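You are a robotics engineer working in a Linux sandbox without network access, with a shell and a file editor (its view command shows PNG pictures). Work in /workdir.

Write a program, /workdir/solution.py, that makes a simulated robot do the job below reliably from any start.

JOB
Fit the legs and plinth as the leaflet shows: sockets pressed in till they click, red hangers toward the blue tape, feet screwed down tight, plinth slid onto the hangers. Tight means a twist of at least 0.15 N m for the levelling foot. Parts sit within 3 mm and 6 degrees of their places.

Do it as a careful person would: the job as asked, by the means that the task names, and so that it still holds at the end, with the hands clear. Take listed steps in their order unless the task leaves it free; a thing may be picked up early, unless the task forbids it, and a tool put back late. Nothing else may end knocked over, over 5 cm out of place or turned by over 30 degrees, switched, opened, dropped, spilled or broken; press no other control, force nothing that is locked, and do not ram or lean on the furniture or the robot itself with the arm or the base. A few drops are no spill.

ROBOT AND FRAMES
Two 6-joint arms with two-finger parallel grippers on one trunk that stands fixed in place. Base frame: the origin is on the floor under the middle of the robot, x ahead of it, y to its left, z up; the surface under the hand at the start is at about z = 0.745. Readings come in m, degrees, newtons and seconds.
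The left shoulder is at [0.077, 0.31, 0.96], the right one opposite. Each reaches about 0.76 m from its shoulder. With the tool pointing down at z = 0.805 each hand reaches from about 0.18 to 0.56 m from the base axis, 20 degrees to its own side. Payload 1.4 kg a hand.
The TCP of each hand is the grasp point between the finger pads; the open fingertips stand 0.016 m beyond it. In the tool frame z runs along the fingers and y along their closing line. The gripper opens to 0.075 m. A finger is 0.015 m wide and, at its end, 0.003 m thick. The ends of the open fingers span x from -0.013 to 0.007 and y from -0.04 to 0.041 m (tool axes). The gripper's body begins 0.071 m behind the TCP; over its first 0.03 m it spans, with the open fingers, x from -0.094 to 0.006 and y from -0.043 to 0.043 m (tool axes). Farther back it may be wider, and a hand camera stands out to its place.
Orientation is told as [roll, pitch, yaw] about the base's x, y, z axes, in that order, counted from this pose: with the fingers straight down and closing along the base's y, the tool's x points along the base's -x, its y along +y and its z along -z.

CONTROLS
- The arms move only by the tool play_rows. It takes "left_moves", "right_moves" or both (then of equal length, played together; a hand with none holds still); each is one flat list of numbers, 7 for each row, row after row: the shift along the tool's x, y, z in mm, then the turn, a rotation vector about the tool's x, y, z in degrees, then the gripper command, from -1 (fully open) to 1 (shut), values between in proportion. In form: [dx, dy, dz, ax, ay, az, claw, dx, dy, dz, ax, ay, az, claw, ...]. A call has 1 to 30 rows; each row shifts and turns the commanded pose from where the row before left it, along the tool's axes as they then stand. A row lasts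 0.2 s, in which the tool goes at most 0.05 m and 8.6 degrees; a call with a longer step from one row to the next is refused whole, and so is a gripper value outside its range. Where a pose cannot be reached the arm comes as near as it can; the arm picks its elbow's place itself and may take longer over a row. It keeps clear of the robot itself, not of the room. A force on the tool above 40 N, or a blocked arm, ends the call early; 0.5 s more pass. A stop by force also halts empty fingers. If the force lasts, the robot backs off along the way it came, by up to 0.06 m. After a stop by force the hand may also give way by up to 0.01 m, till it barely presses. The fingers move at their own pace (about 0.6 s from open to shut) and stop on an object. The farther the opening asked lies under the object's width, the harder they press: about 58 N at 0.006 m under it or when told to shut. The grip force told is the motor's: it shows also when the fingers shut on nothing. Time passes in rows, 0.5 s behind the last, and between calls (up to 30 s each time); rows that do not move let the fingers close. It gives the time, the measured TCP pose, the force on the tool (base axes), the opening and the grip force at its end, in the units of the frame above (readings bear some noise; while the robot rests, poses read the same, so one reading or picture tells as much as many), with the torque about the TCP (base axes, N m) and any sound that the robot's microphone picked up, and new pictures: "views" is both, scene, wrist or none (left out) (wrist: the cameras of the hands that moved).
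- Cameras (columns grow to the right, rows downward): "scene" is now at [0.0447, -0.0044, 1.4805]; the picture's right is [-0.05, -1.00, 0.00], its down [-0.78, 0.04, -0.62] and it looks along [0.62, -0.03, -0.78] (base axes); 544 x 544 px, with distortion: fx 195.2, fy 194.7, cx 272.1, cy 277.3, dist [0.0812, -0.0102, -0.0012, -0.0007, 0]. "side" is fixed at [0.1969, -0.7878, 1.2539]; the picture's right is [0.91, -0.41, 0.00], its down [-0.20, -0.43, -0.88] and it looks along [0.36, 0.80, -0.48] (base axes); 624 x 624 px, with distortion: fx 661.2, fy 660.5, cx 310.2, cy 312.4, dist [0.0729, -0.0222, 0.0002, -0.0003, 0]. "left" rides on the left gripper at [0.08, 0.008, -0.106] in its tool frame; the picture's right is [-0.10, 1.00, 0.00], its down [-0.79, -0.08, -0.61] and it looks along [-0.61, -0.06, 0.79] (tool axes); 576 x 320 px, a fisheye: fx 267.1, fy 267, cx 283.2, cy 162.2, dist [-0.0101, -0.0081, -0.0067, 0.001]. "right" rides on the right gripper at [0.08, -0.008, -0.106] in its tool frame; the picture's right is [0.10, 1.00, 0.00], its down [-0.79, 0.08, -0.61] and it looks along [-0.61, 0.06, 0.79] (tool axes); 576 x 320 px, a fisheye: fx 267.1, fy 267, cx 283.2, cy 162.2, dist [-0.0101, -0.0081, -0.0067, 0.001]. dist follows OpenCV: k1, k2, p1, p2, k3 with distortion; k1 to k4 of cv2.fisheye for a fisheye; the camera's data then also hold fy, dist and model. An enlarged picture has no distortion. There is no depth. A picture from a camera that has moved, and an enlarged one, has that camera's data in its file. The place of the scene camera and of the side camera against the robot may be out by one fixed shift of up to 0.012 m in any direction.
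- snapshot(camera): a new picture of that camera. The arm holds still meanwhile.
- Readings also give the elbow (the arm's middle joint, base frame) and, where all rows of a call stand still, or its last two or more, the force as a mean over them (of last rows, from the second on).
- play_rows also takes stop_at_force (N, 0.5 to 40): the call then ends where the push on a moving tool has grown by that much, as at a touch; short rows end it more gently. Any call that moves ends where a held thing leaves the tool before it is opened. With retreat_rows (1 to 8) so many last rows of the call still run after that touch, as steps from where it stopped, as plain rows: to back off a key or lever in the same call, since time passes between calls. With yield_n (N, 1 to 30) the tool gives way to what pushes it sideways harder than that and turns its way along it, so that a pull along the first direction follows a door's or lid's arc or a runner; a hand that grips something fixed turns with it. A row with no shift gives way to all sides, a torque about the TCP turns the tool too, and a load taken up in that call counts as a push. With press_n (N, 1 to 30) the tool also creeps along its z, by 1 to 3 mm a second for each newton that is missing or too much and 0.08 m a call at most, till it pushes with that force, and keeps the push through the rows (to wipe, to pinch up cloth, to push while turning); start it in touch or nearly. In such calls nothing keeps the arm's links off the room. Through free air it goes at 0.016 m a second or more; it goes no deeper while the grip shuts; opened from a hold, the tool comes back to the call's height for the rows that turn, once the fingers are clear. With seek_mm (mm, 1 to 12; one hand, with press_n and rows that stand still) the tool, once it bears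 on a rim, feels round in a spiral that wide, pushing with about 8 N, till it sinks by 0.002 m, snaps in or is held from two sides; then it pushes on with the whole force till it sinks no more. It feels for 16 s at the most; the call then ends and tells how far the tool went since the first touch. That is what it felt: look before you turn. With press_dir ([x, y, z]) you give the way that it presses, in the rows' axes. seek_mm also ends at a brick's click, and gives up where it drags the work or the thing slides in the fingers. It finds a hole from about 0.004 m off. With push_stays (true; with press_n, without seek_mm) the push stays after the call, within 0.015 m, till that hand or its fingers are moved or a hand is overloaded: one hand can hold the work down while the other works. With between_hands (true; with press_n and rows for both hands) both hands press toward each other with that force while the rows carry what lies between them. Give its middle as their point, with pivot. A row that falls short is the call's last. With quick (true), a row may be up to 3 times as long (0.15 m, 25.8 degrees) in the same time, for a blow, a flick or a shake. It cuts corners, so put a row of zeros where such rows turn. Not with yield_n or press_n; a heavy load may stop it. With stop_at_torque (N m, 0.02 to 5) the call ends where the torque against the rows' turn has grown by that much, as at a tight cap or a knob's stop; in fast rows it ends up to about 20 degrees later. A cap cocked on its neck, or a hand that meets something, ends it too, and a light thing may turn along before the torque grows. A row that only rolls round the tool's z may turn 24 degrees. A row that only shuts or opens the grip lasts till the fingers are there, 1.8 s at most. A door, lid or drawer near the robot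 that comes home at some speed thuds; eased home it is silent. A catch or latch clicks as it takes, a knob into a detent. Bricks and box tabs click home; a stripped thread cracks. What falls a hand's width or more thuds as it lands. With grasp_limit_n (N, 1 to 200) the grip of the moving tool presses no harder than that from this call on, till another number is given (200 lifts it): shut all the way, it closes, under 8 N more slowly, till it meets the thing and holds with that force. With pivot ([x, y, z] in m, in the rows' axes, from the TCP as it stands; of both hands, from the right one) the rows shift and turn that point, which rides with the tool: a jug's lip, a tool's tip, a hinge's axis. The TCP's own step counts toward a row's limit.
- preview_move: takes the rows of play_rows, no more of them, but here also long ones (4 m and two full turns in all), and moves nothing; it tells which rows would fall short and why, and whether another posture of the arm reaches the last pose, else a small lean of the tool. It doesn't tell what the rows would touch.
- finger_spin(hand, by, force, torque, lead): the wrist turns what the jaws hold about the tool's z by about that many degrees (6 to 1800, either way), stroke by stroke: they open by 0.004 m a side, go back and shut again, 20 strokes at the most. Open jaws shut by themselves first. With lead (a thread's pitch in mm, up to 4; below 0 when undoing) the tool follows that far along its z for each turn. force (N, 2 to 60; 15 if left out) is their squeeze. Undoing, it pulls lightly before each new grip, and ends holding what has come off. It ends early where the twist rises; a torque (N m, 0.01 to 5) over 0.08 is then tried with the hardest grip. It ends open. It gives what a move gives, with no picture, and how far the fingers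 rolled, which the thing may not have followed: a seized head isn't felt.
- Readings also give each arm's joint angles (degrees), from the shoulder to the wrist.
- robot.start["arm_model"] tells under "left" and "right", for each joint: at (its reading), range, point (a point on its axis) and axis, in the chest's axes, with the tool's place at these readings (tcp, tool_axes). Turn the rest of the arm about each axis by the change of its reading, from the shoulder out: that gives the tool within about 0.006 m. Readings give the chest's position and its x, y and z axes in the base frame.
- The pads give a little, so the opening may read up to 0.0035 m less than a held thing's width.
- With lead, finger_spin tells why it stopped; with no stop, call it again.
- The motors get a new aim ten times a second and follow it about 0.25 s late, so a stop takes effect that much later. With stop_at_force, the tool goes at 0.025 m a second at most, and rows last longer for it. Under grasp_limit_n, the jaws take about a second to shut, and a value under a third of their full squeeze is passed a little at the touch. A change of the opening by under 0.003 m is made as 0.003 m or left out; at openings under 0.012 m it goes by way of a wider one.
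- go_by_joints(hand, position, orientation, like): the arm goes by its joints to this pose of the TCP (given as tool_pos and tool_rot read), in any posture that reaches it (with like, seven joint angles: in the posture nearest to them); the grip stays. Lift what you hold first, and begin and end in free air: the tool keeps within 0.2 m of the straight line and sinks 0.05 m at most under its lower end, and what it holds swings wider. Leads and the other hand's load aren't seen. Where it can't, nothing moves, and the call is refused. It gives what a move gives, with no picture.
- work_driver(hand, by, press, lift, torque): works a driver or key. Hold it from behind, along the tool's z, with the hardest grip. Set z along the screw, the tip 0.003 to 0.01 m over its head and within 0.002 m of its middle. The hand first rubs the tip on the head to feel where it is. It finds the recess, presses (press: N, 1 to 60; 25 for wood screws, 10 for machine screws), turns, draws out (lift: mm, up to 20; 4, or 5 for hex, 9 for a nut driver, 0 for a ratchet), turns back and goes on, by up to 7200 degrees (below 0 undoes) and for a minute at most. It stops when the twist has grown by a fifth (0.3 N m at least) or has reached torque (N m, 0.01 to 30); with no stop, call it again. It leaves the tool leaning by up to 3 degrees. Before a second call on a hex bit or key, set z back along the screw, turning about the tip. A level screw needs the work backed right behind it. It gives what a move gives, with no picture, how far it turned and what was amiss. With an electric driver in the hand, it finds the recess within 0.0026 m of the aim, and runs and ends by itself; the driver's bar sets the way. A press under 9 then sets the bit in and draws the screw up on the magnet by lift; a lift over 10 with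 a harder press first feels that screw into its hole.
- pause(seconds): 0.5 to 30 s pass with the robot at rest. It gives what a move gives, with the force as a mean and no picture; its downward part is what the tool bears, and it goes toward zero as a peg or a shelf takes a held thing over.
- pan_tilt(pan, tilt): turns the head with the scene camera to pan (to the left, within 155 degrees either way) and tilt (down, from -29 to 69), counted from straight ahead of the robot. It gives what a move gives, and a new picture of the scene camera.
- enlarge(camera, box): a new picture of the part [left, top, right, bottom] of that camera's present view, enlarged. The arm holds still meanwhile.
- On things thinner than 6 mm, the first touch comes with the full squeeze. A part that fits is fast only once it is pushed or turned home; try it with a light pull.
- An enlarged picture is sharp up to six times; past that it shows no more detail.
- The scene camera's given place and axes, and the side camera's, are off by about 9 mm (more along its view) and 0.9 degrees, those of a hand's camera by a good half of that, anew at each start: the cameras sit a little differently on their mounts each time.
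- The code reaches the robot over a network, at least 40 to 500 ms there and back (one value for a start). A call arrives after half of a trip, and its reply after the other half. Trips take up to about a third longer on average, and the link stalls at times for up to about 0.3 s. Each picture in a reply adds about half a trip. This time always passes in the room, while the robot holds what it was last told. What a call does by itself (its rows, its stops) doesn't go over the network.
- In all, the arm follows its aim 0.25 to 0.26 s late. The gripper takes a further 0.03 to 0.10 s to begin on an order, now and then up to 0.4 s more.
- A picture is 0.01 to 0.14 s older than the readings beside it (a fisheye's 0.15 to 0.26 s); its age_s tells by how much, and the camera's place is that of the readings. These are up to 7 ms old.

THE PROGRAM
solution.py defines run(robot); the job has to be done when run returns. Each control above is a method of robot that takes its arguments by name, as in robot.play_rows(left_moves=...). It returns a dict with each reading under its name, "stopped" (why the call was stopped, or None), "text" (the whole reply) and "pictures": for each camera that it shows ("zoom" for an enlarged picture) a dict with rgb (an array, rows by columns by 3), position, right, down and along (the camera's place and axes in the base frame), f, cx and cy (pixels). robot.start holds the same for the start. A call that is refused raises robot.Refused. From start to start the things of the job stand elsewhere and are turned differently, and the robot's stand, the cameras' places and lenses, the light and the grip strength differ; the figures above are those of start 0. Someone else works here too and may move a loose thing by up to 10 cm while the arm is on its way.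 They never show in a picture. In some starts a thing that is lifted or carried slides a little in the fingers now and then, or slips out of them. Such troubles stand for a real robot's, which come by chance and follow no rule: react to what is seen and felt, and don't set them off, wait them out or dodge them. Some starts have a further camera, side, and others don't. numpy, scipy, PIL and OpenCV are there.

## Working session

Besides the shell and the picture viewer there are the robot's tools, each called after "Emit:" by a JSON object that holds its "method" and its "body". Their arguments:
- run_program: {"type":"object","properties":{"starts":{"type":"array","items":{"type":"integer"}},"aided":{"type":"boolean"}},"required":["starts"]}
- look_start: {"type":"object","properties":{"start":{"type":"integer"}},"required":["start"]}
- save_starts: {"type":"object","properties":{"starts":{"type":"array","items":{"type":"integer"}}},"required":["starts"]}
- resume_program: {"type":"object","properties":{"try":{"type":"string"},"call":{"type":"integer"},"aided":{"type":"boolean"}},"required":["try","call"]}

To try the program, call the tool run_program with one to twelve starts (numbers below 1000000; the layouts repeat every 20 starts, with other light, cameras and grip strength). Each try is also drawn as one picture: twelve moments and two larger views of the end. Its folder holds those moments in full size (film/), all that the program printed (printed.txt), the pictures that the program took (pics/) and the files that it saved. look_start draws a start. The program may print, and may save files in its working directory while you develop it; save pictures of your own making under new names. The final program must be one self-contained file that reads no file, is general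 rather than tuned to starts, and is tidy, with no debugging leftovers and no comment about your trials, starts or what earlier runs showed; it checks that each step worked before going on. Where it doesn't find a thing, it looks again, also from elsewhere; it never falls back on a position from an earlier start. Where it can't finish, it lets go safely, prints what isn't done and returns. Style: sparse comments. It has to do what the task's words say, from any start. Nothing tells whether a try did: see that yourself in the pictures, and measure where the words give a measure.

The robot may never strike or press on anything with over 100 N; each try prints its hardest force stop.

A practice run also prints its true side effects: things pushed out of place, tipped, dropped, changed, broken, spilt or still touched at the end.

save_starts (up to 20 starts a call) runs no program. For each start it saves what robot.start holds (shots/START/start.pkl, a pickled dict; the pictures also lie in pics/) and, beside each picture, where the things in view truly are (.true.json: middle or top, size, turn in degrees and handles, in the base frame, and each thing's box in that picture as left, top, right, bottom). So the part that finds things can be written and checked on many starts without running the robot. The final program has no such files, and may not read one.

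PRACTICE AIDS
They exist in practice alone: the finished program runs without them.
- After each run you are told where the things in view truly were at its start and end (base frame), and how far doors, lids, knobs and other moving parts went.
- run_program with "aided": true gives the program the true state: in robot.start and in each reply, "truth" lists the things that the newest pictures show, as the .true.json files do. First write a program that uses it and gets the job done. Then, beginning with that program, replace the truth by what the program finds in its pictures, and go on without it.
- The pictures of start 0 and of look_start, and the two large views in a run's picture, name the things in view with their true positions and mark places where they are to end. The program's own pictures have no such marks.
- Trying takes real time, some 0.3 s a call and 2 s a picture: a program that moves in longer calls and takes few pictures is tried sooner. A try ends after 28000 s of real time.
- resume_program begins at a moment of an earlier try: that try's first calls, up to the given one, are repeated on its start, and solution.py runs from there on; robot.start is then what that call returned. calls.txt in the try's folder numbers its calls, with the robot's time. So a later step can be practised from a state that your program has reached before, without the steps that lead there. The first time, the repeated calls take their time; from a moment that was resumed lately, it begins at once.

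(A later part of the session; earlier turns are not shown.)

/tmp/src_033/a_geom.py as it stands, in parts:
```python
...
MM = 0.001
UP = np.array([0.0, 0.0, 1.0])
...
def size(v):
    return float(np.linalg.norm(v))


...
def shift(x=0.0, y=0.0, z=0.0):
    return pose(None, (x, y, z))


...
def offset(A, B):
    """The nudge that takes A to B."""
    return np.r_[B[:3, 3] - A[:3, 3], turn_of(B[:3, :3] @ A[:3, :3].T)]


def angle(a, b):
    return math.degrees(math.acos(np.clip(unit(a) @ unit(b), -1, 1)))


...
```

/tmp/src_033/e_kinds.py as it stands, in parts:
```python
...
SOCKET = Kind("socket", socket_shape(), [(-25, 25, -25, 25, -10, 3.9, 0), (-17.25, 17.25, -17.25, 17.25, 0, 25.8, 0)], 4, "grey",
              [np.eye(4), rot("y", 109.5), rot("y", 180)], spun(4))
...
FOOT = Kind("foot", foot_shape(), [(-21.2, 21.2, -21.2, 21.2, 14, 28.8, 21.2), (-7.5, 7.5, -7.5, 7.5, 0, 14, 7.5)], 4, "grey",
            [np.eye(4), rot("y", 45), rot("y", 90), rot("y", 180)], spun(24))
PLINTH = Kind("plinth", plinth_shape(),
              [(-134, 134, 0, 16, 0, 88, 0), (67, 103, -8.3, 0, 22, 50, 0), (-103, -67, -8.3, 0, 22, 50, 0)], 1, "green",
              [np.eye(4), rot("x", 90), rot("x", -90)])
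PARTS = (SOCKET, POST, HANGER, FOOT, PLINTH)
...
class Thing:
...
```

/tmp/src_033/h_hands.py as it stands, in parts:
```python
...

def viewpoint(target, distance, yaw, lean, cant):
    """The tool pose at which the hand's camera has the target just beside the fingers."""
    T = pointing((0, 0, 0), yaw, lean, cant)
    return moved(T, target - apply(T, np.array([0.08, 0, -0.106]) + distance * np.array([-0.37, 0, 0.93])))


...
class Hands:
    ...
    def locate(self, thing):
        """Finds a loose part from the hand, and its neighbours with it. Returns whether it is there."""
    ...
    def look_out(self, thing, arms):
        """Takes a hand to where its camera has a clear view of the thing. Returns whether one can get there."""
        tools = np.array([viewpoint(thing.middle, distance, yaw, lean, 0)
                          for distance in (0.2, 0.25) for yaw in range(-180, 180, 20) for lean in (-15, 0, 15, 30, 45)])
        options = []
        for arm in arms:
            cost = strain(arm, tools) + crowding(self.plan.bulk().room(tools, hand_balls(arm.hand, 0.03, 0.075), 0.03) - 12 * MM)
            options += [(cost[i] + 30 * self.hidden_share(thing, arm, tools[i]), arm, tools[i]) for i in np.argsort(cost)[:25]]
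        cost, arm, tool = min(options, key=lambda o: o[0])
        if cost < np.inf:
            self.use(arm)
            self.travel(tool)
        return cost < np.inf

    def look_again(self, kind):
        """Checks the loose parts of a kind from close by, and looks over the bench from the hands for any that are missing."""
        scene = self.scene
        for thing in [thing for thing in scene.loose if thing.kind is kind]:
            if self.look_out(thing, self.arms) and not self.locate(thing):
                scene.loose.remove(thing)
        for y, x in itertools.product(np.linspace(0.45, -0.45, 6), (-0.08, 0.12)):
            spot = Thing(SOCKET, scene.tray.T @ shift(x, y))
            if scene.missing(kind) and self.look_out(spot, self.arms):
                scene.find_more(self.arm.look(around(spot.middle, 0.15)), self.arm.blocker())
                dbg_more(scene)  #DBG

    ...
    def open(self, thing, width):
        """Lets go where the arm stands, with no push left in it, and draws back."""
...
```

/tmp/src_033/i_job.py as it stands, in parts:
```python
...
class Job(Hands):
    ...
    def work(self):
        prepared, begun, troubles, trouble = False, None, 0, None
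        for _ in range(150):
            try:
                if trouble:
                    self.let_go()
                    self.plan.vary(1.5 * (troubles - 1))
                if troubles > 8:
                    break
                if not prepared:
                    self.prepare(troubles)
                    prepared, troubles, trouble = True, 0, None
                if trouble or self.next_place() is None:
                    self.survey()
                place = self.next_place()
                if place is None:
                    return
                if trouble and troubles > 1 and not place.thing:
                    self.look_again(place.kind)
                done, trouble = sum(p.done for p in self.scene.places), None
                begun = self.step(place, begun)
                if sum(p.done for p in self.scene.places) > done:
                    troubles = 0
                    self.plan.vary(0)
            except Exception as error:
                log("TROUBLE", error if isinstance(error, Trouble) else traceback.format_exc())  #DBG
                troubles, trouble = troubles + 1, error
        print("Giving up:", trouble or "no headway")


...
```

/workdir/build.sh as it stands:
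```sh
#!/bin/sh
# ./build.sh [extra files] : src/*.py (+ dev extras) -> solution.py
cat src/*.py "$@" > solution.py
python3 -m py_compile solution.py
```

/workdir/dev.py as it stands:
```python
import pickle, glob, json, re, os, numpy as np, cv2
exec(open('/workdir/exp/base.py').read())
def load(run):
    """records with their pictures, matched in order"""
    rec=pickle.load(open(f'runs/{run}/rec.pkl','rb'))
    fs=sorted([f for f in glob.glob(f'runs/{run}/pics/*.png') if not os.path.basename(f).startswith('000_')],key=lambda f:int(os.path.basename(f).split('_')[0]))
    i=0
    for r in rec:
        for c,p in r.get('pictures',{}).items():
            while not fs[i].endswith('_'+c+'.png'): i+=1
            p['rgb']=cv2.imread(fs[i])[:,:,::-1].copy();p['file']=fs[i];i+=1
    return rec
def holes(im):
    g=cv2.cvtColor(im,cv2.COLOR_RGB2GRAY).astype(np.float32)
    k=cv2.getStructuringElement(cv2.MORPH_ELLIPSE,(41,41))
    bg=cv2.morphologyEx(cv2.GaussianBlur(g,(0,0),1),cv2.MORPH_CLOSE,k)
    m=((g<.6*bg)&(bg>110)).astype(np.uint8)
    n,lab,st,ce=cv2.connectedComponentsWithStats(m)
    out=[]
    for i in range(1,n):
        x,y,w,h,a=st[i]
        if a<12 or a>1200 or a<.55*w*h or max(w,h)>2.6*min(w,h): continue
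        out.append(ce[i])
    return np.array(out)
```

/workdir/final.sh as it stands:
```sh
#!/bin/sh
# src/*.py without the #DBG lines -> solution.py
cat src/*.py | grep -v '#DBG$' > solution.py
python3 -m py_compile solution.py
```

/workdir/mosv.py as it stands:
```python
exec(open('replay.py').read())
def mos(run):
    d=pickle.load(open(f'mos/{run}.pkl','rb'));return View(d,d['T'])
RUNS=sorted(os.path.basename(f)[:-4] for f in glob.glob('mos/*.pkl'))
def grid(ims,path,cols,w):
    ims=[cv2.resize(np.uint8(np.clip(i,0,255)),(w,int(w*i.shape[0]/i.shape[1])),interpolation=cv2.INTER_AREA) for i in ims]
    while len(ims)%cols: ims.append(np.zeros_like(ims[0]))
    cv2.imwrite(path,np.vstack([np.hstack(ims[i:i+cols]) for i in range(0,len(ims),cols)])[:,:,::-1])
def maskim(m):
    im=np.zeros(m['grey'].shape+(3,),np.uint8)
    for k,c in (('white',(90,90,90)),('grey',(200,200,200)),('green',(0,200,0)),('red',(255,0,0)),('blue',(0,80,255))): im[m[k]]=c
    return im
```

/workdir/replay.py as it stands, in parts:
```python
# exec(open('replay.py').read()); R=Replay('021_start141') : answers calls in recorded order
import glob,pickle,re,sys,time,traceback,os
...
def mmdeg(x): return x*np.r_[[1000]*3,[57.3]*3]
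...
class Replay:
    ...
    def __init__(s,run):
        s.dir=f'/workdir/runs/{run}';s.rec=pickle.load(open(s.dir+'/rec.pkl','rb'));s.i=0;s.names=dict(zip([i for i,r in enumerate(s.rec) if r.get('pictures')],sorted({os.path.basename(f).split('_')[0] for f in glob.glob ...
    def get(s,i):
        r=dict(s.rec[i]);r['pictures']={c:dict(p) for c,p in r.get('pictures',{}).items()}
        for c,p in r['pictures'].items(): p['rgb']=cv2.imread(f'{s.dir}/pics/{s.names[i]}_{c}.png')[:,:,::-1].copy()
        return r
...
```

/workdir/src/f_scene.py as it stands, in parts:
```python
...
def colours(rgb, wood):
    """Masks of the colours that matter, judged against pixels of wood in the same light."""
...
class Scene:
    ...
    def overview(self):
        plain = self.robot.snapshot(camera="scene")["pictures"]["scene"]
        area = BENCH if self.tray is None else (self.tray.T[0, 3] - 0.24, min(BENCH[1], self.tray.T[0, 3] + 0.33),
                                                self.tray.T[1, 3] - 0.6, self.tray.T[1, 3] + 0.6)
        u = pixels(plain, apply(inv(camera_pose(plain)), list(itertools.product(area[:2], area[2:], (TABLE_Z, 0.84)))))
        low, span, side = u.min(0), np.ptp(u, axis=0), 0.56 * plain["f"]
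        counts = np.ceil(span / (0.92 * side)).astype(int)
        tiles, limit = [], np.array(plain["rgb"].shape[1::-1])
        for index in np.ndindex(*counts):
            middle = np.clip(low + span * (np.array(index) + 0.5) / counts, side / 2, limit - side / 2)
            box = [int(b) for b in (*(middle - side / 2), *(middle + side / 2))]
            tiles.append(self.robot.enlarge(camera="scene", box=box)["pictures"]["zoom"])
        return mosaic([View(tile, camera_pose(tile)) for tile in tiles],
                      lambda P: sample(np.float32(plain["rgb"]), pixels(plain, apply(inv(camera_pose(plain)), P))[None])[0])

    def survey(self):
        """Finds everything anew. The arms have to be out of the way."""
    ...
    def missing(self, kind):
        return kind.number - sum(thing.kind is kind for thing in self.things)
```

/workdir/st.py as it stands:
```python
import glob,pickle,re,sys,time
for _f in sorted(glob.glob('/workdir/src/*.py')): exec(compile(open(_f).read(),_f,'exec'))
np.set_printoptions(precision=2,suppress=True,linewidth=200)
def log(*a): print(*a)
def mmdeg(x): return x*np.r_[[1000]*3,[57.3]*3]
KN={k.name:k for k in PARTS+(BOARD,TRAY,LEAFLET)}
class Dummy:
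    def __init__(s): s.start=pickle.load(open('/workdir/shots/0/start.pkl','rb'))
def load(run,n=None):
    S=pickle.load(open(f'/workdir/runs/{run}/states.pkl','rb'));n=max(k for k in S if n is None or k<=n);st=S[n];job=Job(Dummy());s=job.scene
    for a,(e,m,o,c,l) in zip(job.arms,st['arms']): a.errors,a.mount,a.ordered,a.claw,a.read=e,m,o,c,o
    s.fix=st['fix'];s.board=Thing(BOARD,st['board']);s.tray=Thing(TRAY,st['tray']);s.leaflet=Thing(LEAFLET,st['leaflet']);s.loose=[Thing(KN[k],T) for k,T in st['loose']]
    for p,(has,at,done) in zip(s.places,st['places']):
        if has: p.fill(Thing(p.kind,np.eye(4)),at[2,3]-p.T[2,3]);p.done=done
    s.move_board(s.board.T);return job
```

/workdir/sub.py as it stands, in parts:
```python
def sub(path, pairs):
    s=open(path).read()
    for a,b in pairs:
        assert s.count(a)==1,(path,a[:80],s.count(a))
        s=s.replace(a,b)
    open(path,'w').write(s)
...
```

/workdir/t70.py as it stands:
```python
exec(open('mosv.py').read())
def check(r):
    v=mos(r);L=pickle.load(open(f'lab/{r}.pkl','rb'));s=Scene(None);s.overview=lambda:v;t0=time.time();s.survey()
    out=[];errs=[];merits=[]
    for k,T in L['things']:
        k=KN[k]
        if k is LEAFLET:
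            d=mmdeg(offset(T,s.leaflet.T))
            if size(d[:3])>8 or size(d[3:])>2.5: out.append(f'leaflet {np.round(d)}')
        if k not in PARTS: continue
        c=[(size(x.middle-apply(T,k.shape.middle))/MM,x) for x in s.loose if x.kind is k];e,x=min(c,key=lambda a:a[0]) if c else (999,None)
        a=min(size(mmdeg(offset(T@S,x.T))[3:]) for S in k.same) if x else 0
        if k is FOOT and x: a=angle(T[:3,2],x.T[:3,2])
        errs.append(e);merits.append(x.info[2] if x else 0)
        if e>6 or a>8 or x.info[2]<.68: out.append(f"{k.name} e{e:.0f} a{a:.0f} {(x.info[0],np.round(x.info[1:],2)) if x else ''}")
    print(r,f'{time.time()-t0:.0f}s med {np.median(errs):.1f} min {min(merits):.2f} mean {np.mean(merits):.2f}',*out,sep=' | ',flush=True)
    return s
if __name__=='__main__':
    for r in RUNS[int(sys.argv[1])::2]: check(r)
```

```bash
cd /workdir; cat > /tmp/ed.py <<'EOF'
import sys;sys.path.insert(0,'/workdir')
from sub import *
sub('src/h_hands.py',[
('''        options = []
        for arm in arms:
''','''        if any(map(self.scene.missing, PARTS)):
            tools = tools[tools[:, 2, 3] > OVER_ALL]
        options = []
        for arm in arms:
'''),
('''        """Checks the loose parts of a kind from close by, and looks over the bench from the hands for any that are missing."""
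        scene = self.scene
        for thing in [thing for thing in scene.loose if thing.kind is kind]:
            if self.look_out(thing, self.arms) and not self.locate(thing):
                scene.loose.remove(thing)
        for y, x in itertools.product(np.linspace(0.45, -0.45, 6), (-0.08, 0.12)):
            spot = Thing(SOCKET, scene.tray.T @ shift(x, y))
            if scene.missing(kind) and self.look_out(spot, self.arms):
''','''        """Checks the loose parts of a kind from close by, and looks for the rest of them."""
        for thing in [thing for thing in self.scene.loose if thing.kind is kind]:
            if self.look_out(thing, self.arms) and not self.locate(thing):
                self.scene.loose.remove(thing)
        self.look_for(kind)

    def look_for(self, *kinds):
        """Looks over the bench from the hands till no part of these kinds is missing."""
        scene = self.scene
        for y, x in itertools.product(np.linspace(0.45, -0.45, 6), (-0.08, 0.12)):
            spot = Thing(SOCKET, scene.tray.T @ shift(x, y))
            if any(map(scene.missing, kinds)) and self.look_out(spot, self.arms):
'''),
('''def viewpoint(target''','''# The height at which the hand passes over any loose part, seen or not.
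OVER_ALL = 0.875


def viewpoint(target''')])
sub('src/i_job.py',[
('''                    prepared, troubles, trouble = True, 0, None
''','''                    prepared, troubles, trouble = True, 0, None
                    self.look_for(*PARTS)
'''),
('''                    self.look_again(place.kind)
''','''                    self.look_again(place.kind)
                elif trouble:
                    self.look_for(PLINTH)
''')])
EOF
python3 /tmp/ed.py; cat > /tmp/t.py <<'EOF'
exec(open('st.py').read())
job=load('027_start301',60);s=job.scene
s.loose=[t for t in s.loose if t.kind is not PLINTH]
job.use=lambda a:None
def tr(T): print(np.round(T[:3,3],3),round(angle(T[:3,2],-UP)))
job.travel=tr
for y, x in itertools.product(np.linspace(0.45, -0.45, 6), (-0.08, 0.12)):
    print(x,round(y,2),end=' ');ok=job.look_out(Thing(SOCKET, s.tray.T @ shift(x, y)),job.arms)
    if not ok: print('none')
EOF
python3 /tmp/t.py
```

```text
-0.08 0.45 [0.45 0.43 0.89] 0
0.12 0.45 none
-0.08 0.27 [0.45 0.19 0.88] 15
0.12 0.27 none
-0.08 0.09 [0.45 0.04 0.89] 15
0.12 0.09 none
-0.08 -0.09 [ 0.45 -0.11  0.89] 0
0.12 -0.09 none
-0.08 -0.27 [ 0.46 -0.29  0.89] 0
0.12 -0.27 none
-0.08 -0.45 [ 0.47 -0.47  0.89] 0
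0.12 -0.45 none
```

```bash
cd /workdir; cat > /tmp/ed.py <<'EOF'
import sys;sys.path.insert(0,'/workdir')
from sub import *
sub('src/h_hands.py',[
('''        tools = np.array([viewpoint(thing.middle, distance, yaw, lean, 0)
                          for distance in (0.2, 0.25) for yaw in range(-180, 180, 20) for lean in (-15, 0, 15, 30, 45)])
        if any(map(self.scene.missing, PARTS)):
            tools = tools[tools[:, 2, 3] > OVER_ALL]
''','''        tools = np.array([viewpoint(thing.middle, distance, yaw, lean, 0)
                          for distance in (0.2, 0.25) for yaw in range(-180, 180, 20) for lean in (-15, 0, 15, 30, 45)])
        if any(map(self.scene.missing, PARTS)):
            tools[:, 2, 3] = np.maximum(tools[:, 2, 3], OVER_ALL)
''')])
EOF
python3 /tmp/ed.py; python3 /tmp/t.py; grep -n "def look" -A22 src/d_arm.py
```

```text
-0.08 0.45 [0.46 0.41 0.88] 0
0.12 0.45 [0.59 0.42 0.88] 30
-0.08 0.27 [0.45 0.23 0.88] 15
0.12 0.27 [0.59 0.24 0.88] 30
-0.08 0.09 [0.46 0.06 0.88] 0
0.12 0.09 [0.61 0.08 0.88] 45
-0.08 -0.09 [ 0.47 -0.13  0.88] 0
0.12 -0.09 [ 0.59 -0.12  0.88] 30
-0.08 -0.27 [ 0.47 -0.31  0.88] 0
0.12 -0.27 [ 0.59 -0.28  0.88] 30
-0.08 -0.45 [ 0.46 -0.49  0.88] 0
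0.12 -0.45 [ 0.59 -0.46  0.88] 30
124:    def look(self, points):
125-        return enlarged(self.robot, self.hand, self.lens, self.pose @ self.mount, points, 190)
126-
127-    def blocker(self):
128-        return hand_solids(self.width), self.pose, 1 * MM
129-
130-    def play(self, orders, **options):
131-        """Runs through ordered poses, one a row. Returns why it stopped, if it did."""
132-        orders, stop = [T for A, B in zip([self.ordered] + orders, orders) for T in line(A, B, 48 * MM, 8.4)], None
133-        for i in range(0, len(orders), 30):
134-            rows = []
135-            for T in orders[i:i + 30]:
136-                step, self.ordered = inv(self.ordered) @ T, T
137-                rows += [*step[:3, 3] / MM, *np.degrees(turn_of(step)), self.claw]
138-            reply = self.robot.play_rows(**{self.hand + "_moves": [float(v) for v in rows]}, **options)
139-            self.note(reply)
140-            stop = reply["stopped"] or ("out of reach" if "out of reach" in reply["text"] else None)
141-            if stop:
142-                break
143-        if stop or self.adrift:
144-            self.rest()
145-        return stop
146-
```

```bash
cd /workdir; cat > tlate.py <<'EOF'
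exec(open('st.py').read());exec(open('replay.py').read())
def log(*a): pass
runs=sorted(os.path.basename(d) for d in glob.glob('runs/02[3457]_start*') if os.path.exists(d+'/states.pkl'))
for run in runs[int(sys.argv[1])::2]:
    R=Replay(run);S=pickle.load(open(f'runs/{run}/states.pkl','rb'))
    snaps=[i for i,r in enumerate(R.rec) if i and r['call']=='snapshot' and 'scene' in r.get('pictures',{})][2:]
    done=0
    for i in snaps:
        j=i+1
        while j<len(R.rec) and R.rec[j]['call']=='enlarge': j+=1
        if j-1 not in S or done>=int(sys.argv[2]): continue
        job=load(run,j-1);s=job.scene
        if not s.loose: continue
        done+=1
        old=s.loose;s.lengthwise=next((t.T[:3,0] for t in s.things if t.kind is PLINTH),np.zeros(3));s.loose=[];s.robot=R;R.i=i-1;nf=len(s.fitted);t0=time.time()
        try: s.survey()
        except BaseException as e: print(run,i,'EXC',repr(e));continue
        out=[]
        for o in old:
            c=[(size(x.middle-o.middle)/MM,x) for x in s.loose if x.kind is o.kind];e,x=min(c,key=lambda a:a[0]) if c else (999,None)
            a=(angle(o.T[:3,2],x.T[:3,2]) if o.kind is FOOT else min(size(mmdeg(offset(o.T@Q,x.T))[3:]) for Q in o.kind.same)) if x else 0
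            if e>7 or a>15 or (o.kind is PLINTH and o.T[2,2]<.9): out.append(f"{o.kind.name} up{o.T[2,2]:.1f} e{e:.0f} a{a:.0f} {(x.info[0],np.round(x.info[1:],2)) if x else ''}")
        print(run,i,f'{time.time()-t0:.0f}s fitted {nf}->{len(s.fitted)} loose {len(old)}->{len(s.loose)}',*out,sep=' | ',flush=True)
EOF
(timeout 570 python3 tlate.py 0 3 >/tmp/o1 2>&1 & timeout 570 python3 tlate.py 1 3 > /tmp/o2 2>&1; wait); cat /tmp/o1 /tmp/o2 | sort | sed 's/array//g' | cut -c1-250
```

```text
023_start141 | 181 | 9s fitted 2->2 loose 13->13
023_start181 | 191 | 9s fitted 2->2 loose 13->13
024_start201 | 185 | 9s fitted 2->2 loose 13->13
024_start201 | 63 | 9s fitted 0->0 loose 15->15
024_start201 | 758 | 4s fitted 11->11 loose 4->4
024_start202 | 182 | 18s fitted 2->2 loose 13->13
024_start202 | 279 | 7s fitted 3->3 loose 12->12
024_start204 | 93 | 24s fitted 1->1 loose 14->14
024_start205 | 164 | 11s fitted 2->2 loose 13->13
024_start207 | 140 | 8s fitted 2->2 loose 13->13
024_start207 | 962 | 3s fitted 13->13 loose 1->1
024_start209 | 152 | 13s fitted 2->2 loose 13->13
024_start209 | 289 | 8s fitted 2->2 loose 13->13
024_start214 | 174 | 16s fitted 2->2 loose 13->13
024_start217 | 154 | 14s fitted 2->2 loose 13->13 | socket up1.0 e9 a1 ('any way', ([0.73, 0.65]))
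024_start218 | 213 | 7s fitted 2->2 loose 13->13 | post up-1.0 e0 a180 ('as usual', ([0.99, 0.89]))
025_start203 | 160 | 15s fitted 2->2 loose 13->13
025_start203 | 388 | 5s fitted 9->9 loose 6->6 | foot up0.5 e12 a98 ('lying', ([0.82, 0.77]))
025_start208 | 179 | 15s fitted 2->2 loose 13->13
025_start208 | 838 | 5s fitted 12->12 loose 3->3
025_start210 | 174 | 18s fitted 2->2 loose 13->13
025_start210 | 815 | 5s fitted 12->12 loose 3->3
025_start211 | 148 | 10s fitted 2->2 loose 13->13 | post up-0.6 e22 a155 ('lying', ([0.86, 0.76]))
025_start212 | 165 | 7s fitted 2->2 loose 13->13
025_start213 | 150 | 7s fitted 2->2 loose 13->13
025_start216 | 161 | 19s fitted 2->2 loose 13->13
025_start216 | 323 | 15s fitted 6->6 loose 9->9
025_start216 | 999 | 11s fitted 13->13 loose 2->2 | foot up-0.9 e7 a165 ('any way', ([0.59, 0.54]))
025_start219 | 188 | 18s fitted 2->2 loose 13->13 | socket up1.0 e10 a1 ('any way', ([0.87, 0.78]))
025_start227 | 1113 | 4s fitted 14->14 loose 1->1 | plinth up-0.1 e0 a0 ('lying', ([0.78, 0.78]))
025_start227 | 122 | 8s fitted 2->2 loose 13->13
025_start247 | 1096 | 7s fitted 14->14 loose 1->1 | plinth up-0.1 e1 a0 ('any way', ([0.73, 0.72]))
027_start301 | 181 | 17s fitted 2->2 loose 12->12 | post up-0.5 e29 a25 ('any way', ([0.79, 0.75]))
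027_start301 | 558 | 7s fitted 9->9 loose 5->5
027_start301 | 998 | 7s fitted 13->13 loose 1->1
027_start304 | 593 | 4s fitted 12->12 loose 3->3
027_start305 | 160 | 11s fitted 2->2 loose 13->13
027_start306 | 174 | 18s fitted 2->2 loose 13->13
027_start306 | 217 | 28s fitted 2->2 loose 13->13
027_start306 | 60 | 21s fitted 0->0 loose 15->15
027_start307 | 578 | 4s fitted 11->11 loose 4->4 | foot up0.3 e18 a156 ('lying', ([0.97, 0.9 ]))
027_start307 | 924 | 4s fitted 13->13 loose 2->2 | foot up0.3 e16 a157 ('lying', ([0.89, 0.81]))
027_start309 | 135 | 13s fitted 2->2 loose 13->13
027_start312 | 157 | 6s fitted 2->2 loose 13->13
027_start314 | 177 | 9s fitted 2->2 loose 13->13
027_start314 | 203 | 9s fitted 2->2 loose 13->13
027_start314 | 275 | 6s fitted 3->3 loose 12->12
```

```bash
cd /workdir; (timeout 570 python3 mock.py 0 1 2 3 4 5 6 7 8 9 >/tmp/o1 2>&1 & timeout 570 python3 mock.py 10 11 12 13 14 15 16 17 18 19 > /tmp/o2 2>&1; wait); cat /tmp/o1 /tmp/o2 | cut -c1-260; ./final.sh; python3 /tmp/unused.py; awk 'length>132' solution.py; wc solution.py
```

```text
0 19s sim 1324 calls 810 pics 239 done 15: Lso7 Lso1 DRAG right [-80.  20.   0.   0.   0. -20.] Lso~13 Rso1 Lso15 Lpo3 Lpo8 Lpo0 Lpo2 Rha~14 Lha6 Rha2 Rfo19 Rfo1 Rfo10 Rfo4 Rpl9
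1 31s sim 1497 calls 915 pics 257 done 15: Lso1 Lso~9 Rso1 Rha~1 DRAG right [-80.  20.   0.   0.   0. -20.] Lso~8 Rso1 Lso9 Lpo8 Lpo~8 Rpo0 Lpo5 Lpo~39 Lpo~18 Rpo0 Rha~21 Lha12 Rha3 Rfo18 Rfo2 Rfo6 Rfo1 Rpl12
2 21s sim 1391 calls 841 pics 243 done 15: Lso0 Lso10 Rha~1 DRAG right [-80. -20.   0.   0.   0. -10.] Lso~8 Rso1 Lso6 Lpo3 Rpo2 Lpo0 Lpo4 Rha~14 Lha6 Rha13 Rfo5 Rfo1 Rfo4 Rfo4 Rpl4
3 22s sim 1324 calls 802 pics 237 done 15: Lso0 Lso1 Rpo~0 Rfo~1 DRAG right [-80. -40.   0.   0.   0.  20.] Lso1 Lso12 Rpo0 Lpo0 Lpo3 Lpo0 Rha8 Rha~19 Rha3 Rfo0 Rfo2 Rfo0 Rfo0 Rpl2
4 26s sim 1357 calls 836 pics 237 done 15: Lso1 Lso1 Lso6 Lso5 Lpo3 Lpo8 Lpo0 Lpo1 Lha14 Rha~9 Lha2 Rfo~18 Lfo4 Rfo4 Rfo6 Rfo1 Rpl~9 Lpl0
5 30s sim 1439 calls 861 pics 247 done 15: Lso1 Lso1 Lpo~0 Lfo~3 DRAG left [-80.  40.   0.   0.   0.   0.] Lso1 Lso5 Lpo2 Lpo0 Lpo0 Lpo~25 Lpo12 Lha10 Rha~13 Lha2 Lfo4 Lfo1 Rfo2 Rfo~22 Lfo1 Rpl~17 Lpl4
6 23s sim 1333 calls 800 pics 237 done 15: Lso0 Lso0 Lpo~0 Lso~3 DRAG left [-80.   0.   0.   0.   0. -20.] Lso1 Lso3 Lpo0 Lpo0 Lpo0 Lpo0 Lha6 Rha2 Rfo~15 Lfo1 Rfo1 Rfo10 Rfo1 Rpl5
7 28s sim 1380 calls 835 pics 234 done 15: Lso1 Lso1 Lso1 Lso~8 Lso1 Lpo1 Lpo0 Lpo0 Lpo~34 Lpo0 Rha~12 Lha3 Lha10 Rfo5 Lfo8 Rfo1 Rfo~24 Lfo3 Lfo6 Rpl~11 Lpl3
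8 26s sim 1442 calls 860 pics 245 done 15: Lso1 Lso4 Lpo~0 Rfo~1 Rfo~2 DRAG right [-80. -40.   0.   0.   0.   0.] Lso2 Lso~9 Rso1 Lpo~8 Rpo0 Lpo1 Lpo4 Lpo2 Rha2 Rha4 Rfo0 Rfo4 Rfo0 Rfo~129 Rfo1 Rpl3
9 28s sim 1314 calls 796 pics 229 done 15: Lso0 Lso1 Lso11 Lso9 Lpo0 Lpo2 Lpo0 Lpo~23 Lpo0 Lha8 Rha~18 Lha6 Lfo2 Lfo4 Rfo12 Rfo1 Rpl~14 Lpl7
10 23s sim 1416 calls 838 pics 241 done 15: Lso0 Lso2 Rha~1 Rfo~1 Rfo~3 DRAG right [-80. -40.   0.   0.   0.   0.] Lso1 Lso12 Lpo~7 Rpo0 Lpo0 Lpo2 Lpo0 Rha2 Rha~10 Lha2 Rfo0 Rfo4 Rfo0 Rfo1 Rpl4
11 26s sim 1384 calls 834 pics 241 done 15: Lso0 Lso2 Lfo~0 DRAG right [-80. -40.   0.   0.   0.   0.] Lso1 Lso10 Lpo11 Lpo0 Lpo~22 HIT leaflet -2 ['fetch', 'take'] Rpo13 Lpo~34 HIT leaflet -2 ['fetch', 'glide'] HIT leaflet -2 ['put_down', 'travel'] Lpo~16 Lpo
12 24s sim 1460 calls 867 pics 245 done 15: Lso1 Lso0 Lpo~0 Rpo~0 DRAG right [-80.  40.   0.   0.   0. -10.] Lso2 Lso1 Lpo0 Rpo0 Lpo0 Lpo0 Rha~10 Lha2 Rha~11 Rha3 Rfo~15 Lfo1 Rfo2 Rfo9 Rfo2 Rpl~18 Lpl8
13 20s sim 1344 calls 809 pics 239 done 15: Lso0 Lso1 Lpo~0 DRAG left [-80. -40.   0.   0.   0. -20.] Lso8 Lso~14 Lso1 Lpo1 Lpo4 Lpo0 Lpo0 Rha~11 Lha3 Rha8 Lfo4 Rfo1 Rfo9 Rfo7 Rpl9
14 28s sim 1485 calls 896 pics 253 done 15: Rso1 Lso~10 Rso1 Rfo~0 Rha~1 Rfo~2 DRAG right [-80. -40.   0.   0.   0.   0.] Lso12 Lso~10 Rso1 Rpo11 Lpo12 Lpo~13 Rpo0 Lpo~16 Rpo0 Rha2 Rha~11 Rha4 Rfo1 Rfo3 Rfo0 Rfo9 Rpl~15 Rpl2
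15 19s sim 1291 calls 786 pics 227 done 15: Lso0 Lso0 Lso2 Lso~12 Lso1 Lpo0 Lpo1 Lpo0 Lpo0 Rha7 Rha~8 Rha1 Lfo6 Rfo3 Rfo3 Rfo3 Rpl0
16 29s sim 1421 calls 845 pics 243 done 15: Lso0 Lso0 Lfo~1 Lfo~1 DRAG right [-80. -40.   0.   0.   0.   0.] Lso4 Lso0 Lpo0 Lpo8 Lpo~18 Lpo0 Lpo~28 Rpo~17 Rpo0 Rha9 Rha8 Lfo1 Rfo0 Lfo0 Rfo~21 Lfo3 Rpl1
17 20s sim 1313 calls 791 pics 235 done 15: Lso0 Lso0 DRAG right [-80.   0.   0.   0.   0. -20.] Lso1 Lso~12 Lso1 Lpo0 Lpo1 Lpo0 Lpo~17 Lpo0 Lha2 Rha9 Lfo13 Rfo1 Rfo9 Rfo4 Rpl6
18 25s sim 1386 calls 832 pics 241 done 15: Lso2 Lso0 Rpo~0 Rfo~1 Rha~3 DRAG right [-80. -40.   0.   0.   0.   0.] Lso~8 Rso1 Lso2 Lpo0 Rpo0 Lpo0 Lpo3 Rha7 Rha9 Rfo4 Rfo0 Rfo1 Rfo1 Rpl4
19 25s sim 1393 calls 835 pics 241 done 15: Lso0 Lso0 Rha~1 Rfo~1 Lfo~3 DRAG right [-80. -40.   0.   0.   0.   0.] Lso0 Lso~136 Lso~128 Rso1 Lpo4 Lpo0 Lpo0 Lpo0 Rha1 Rha10 Rfo0 Lfo1 Rfo0 Rfo1 Rpl1
attrs never read set()
globals once []
undefined set()
  2392  15794 121615 solution.py
```

```bash
cd /workdir; cp -r src /tmp/src_034
cat exp/e12.py; ./build.sh exp/dev.py exp/e12.py
```

```text
_work=Job.work
def _work2(job):
    _work(job);s=job.scene;log('DONE',[int(p.done) for p in s.places])
    if not STRIP or not all(p.done for p in s.places[10:14]) or int(CUR['r'].clock)%2: return
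    place=s.places[12];foot=place.thing;arm,G,span=job.plan.stroke(foot);foot.T=pose(None,foot.T[:3,3])
    job.hover(Move(0,arm,foot,G=G,width=.0424));B,view=job.look_at(place);T=pose(None,(B@place.at)[:3,3]);job.glide(T@G,10*MM);arm.settle(T@G,1.5*MM,2)
    arm.grip(0,grasp_limit_n=200);r0=arm.read;arm.heard=''
    for tw in (.3,.3,.5,.5,.7,.7,.9,.9,1.1,1.1,1.4,1.4,1.7,1.7):
        arm.play(line(arm.ordered,arm.pushing(arm.read,-UP*18,inv(G)[:3,3],-UP*tw),12*MM,2));log('  strip',tw,mmdeg(offset(r0,arm.read))[5],arm.reply[arm.hand+'_ft_torque'],arm.heard)
    job.open(foot,.0424);log('yaw',yaw_of(B),yaw_of(job.look_at(place)[0]));job.survey()
STRIP=False
Job.work=_work2
LIMIT=3600
```

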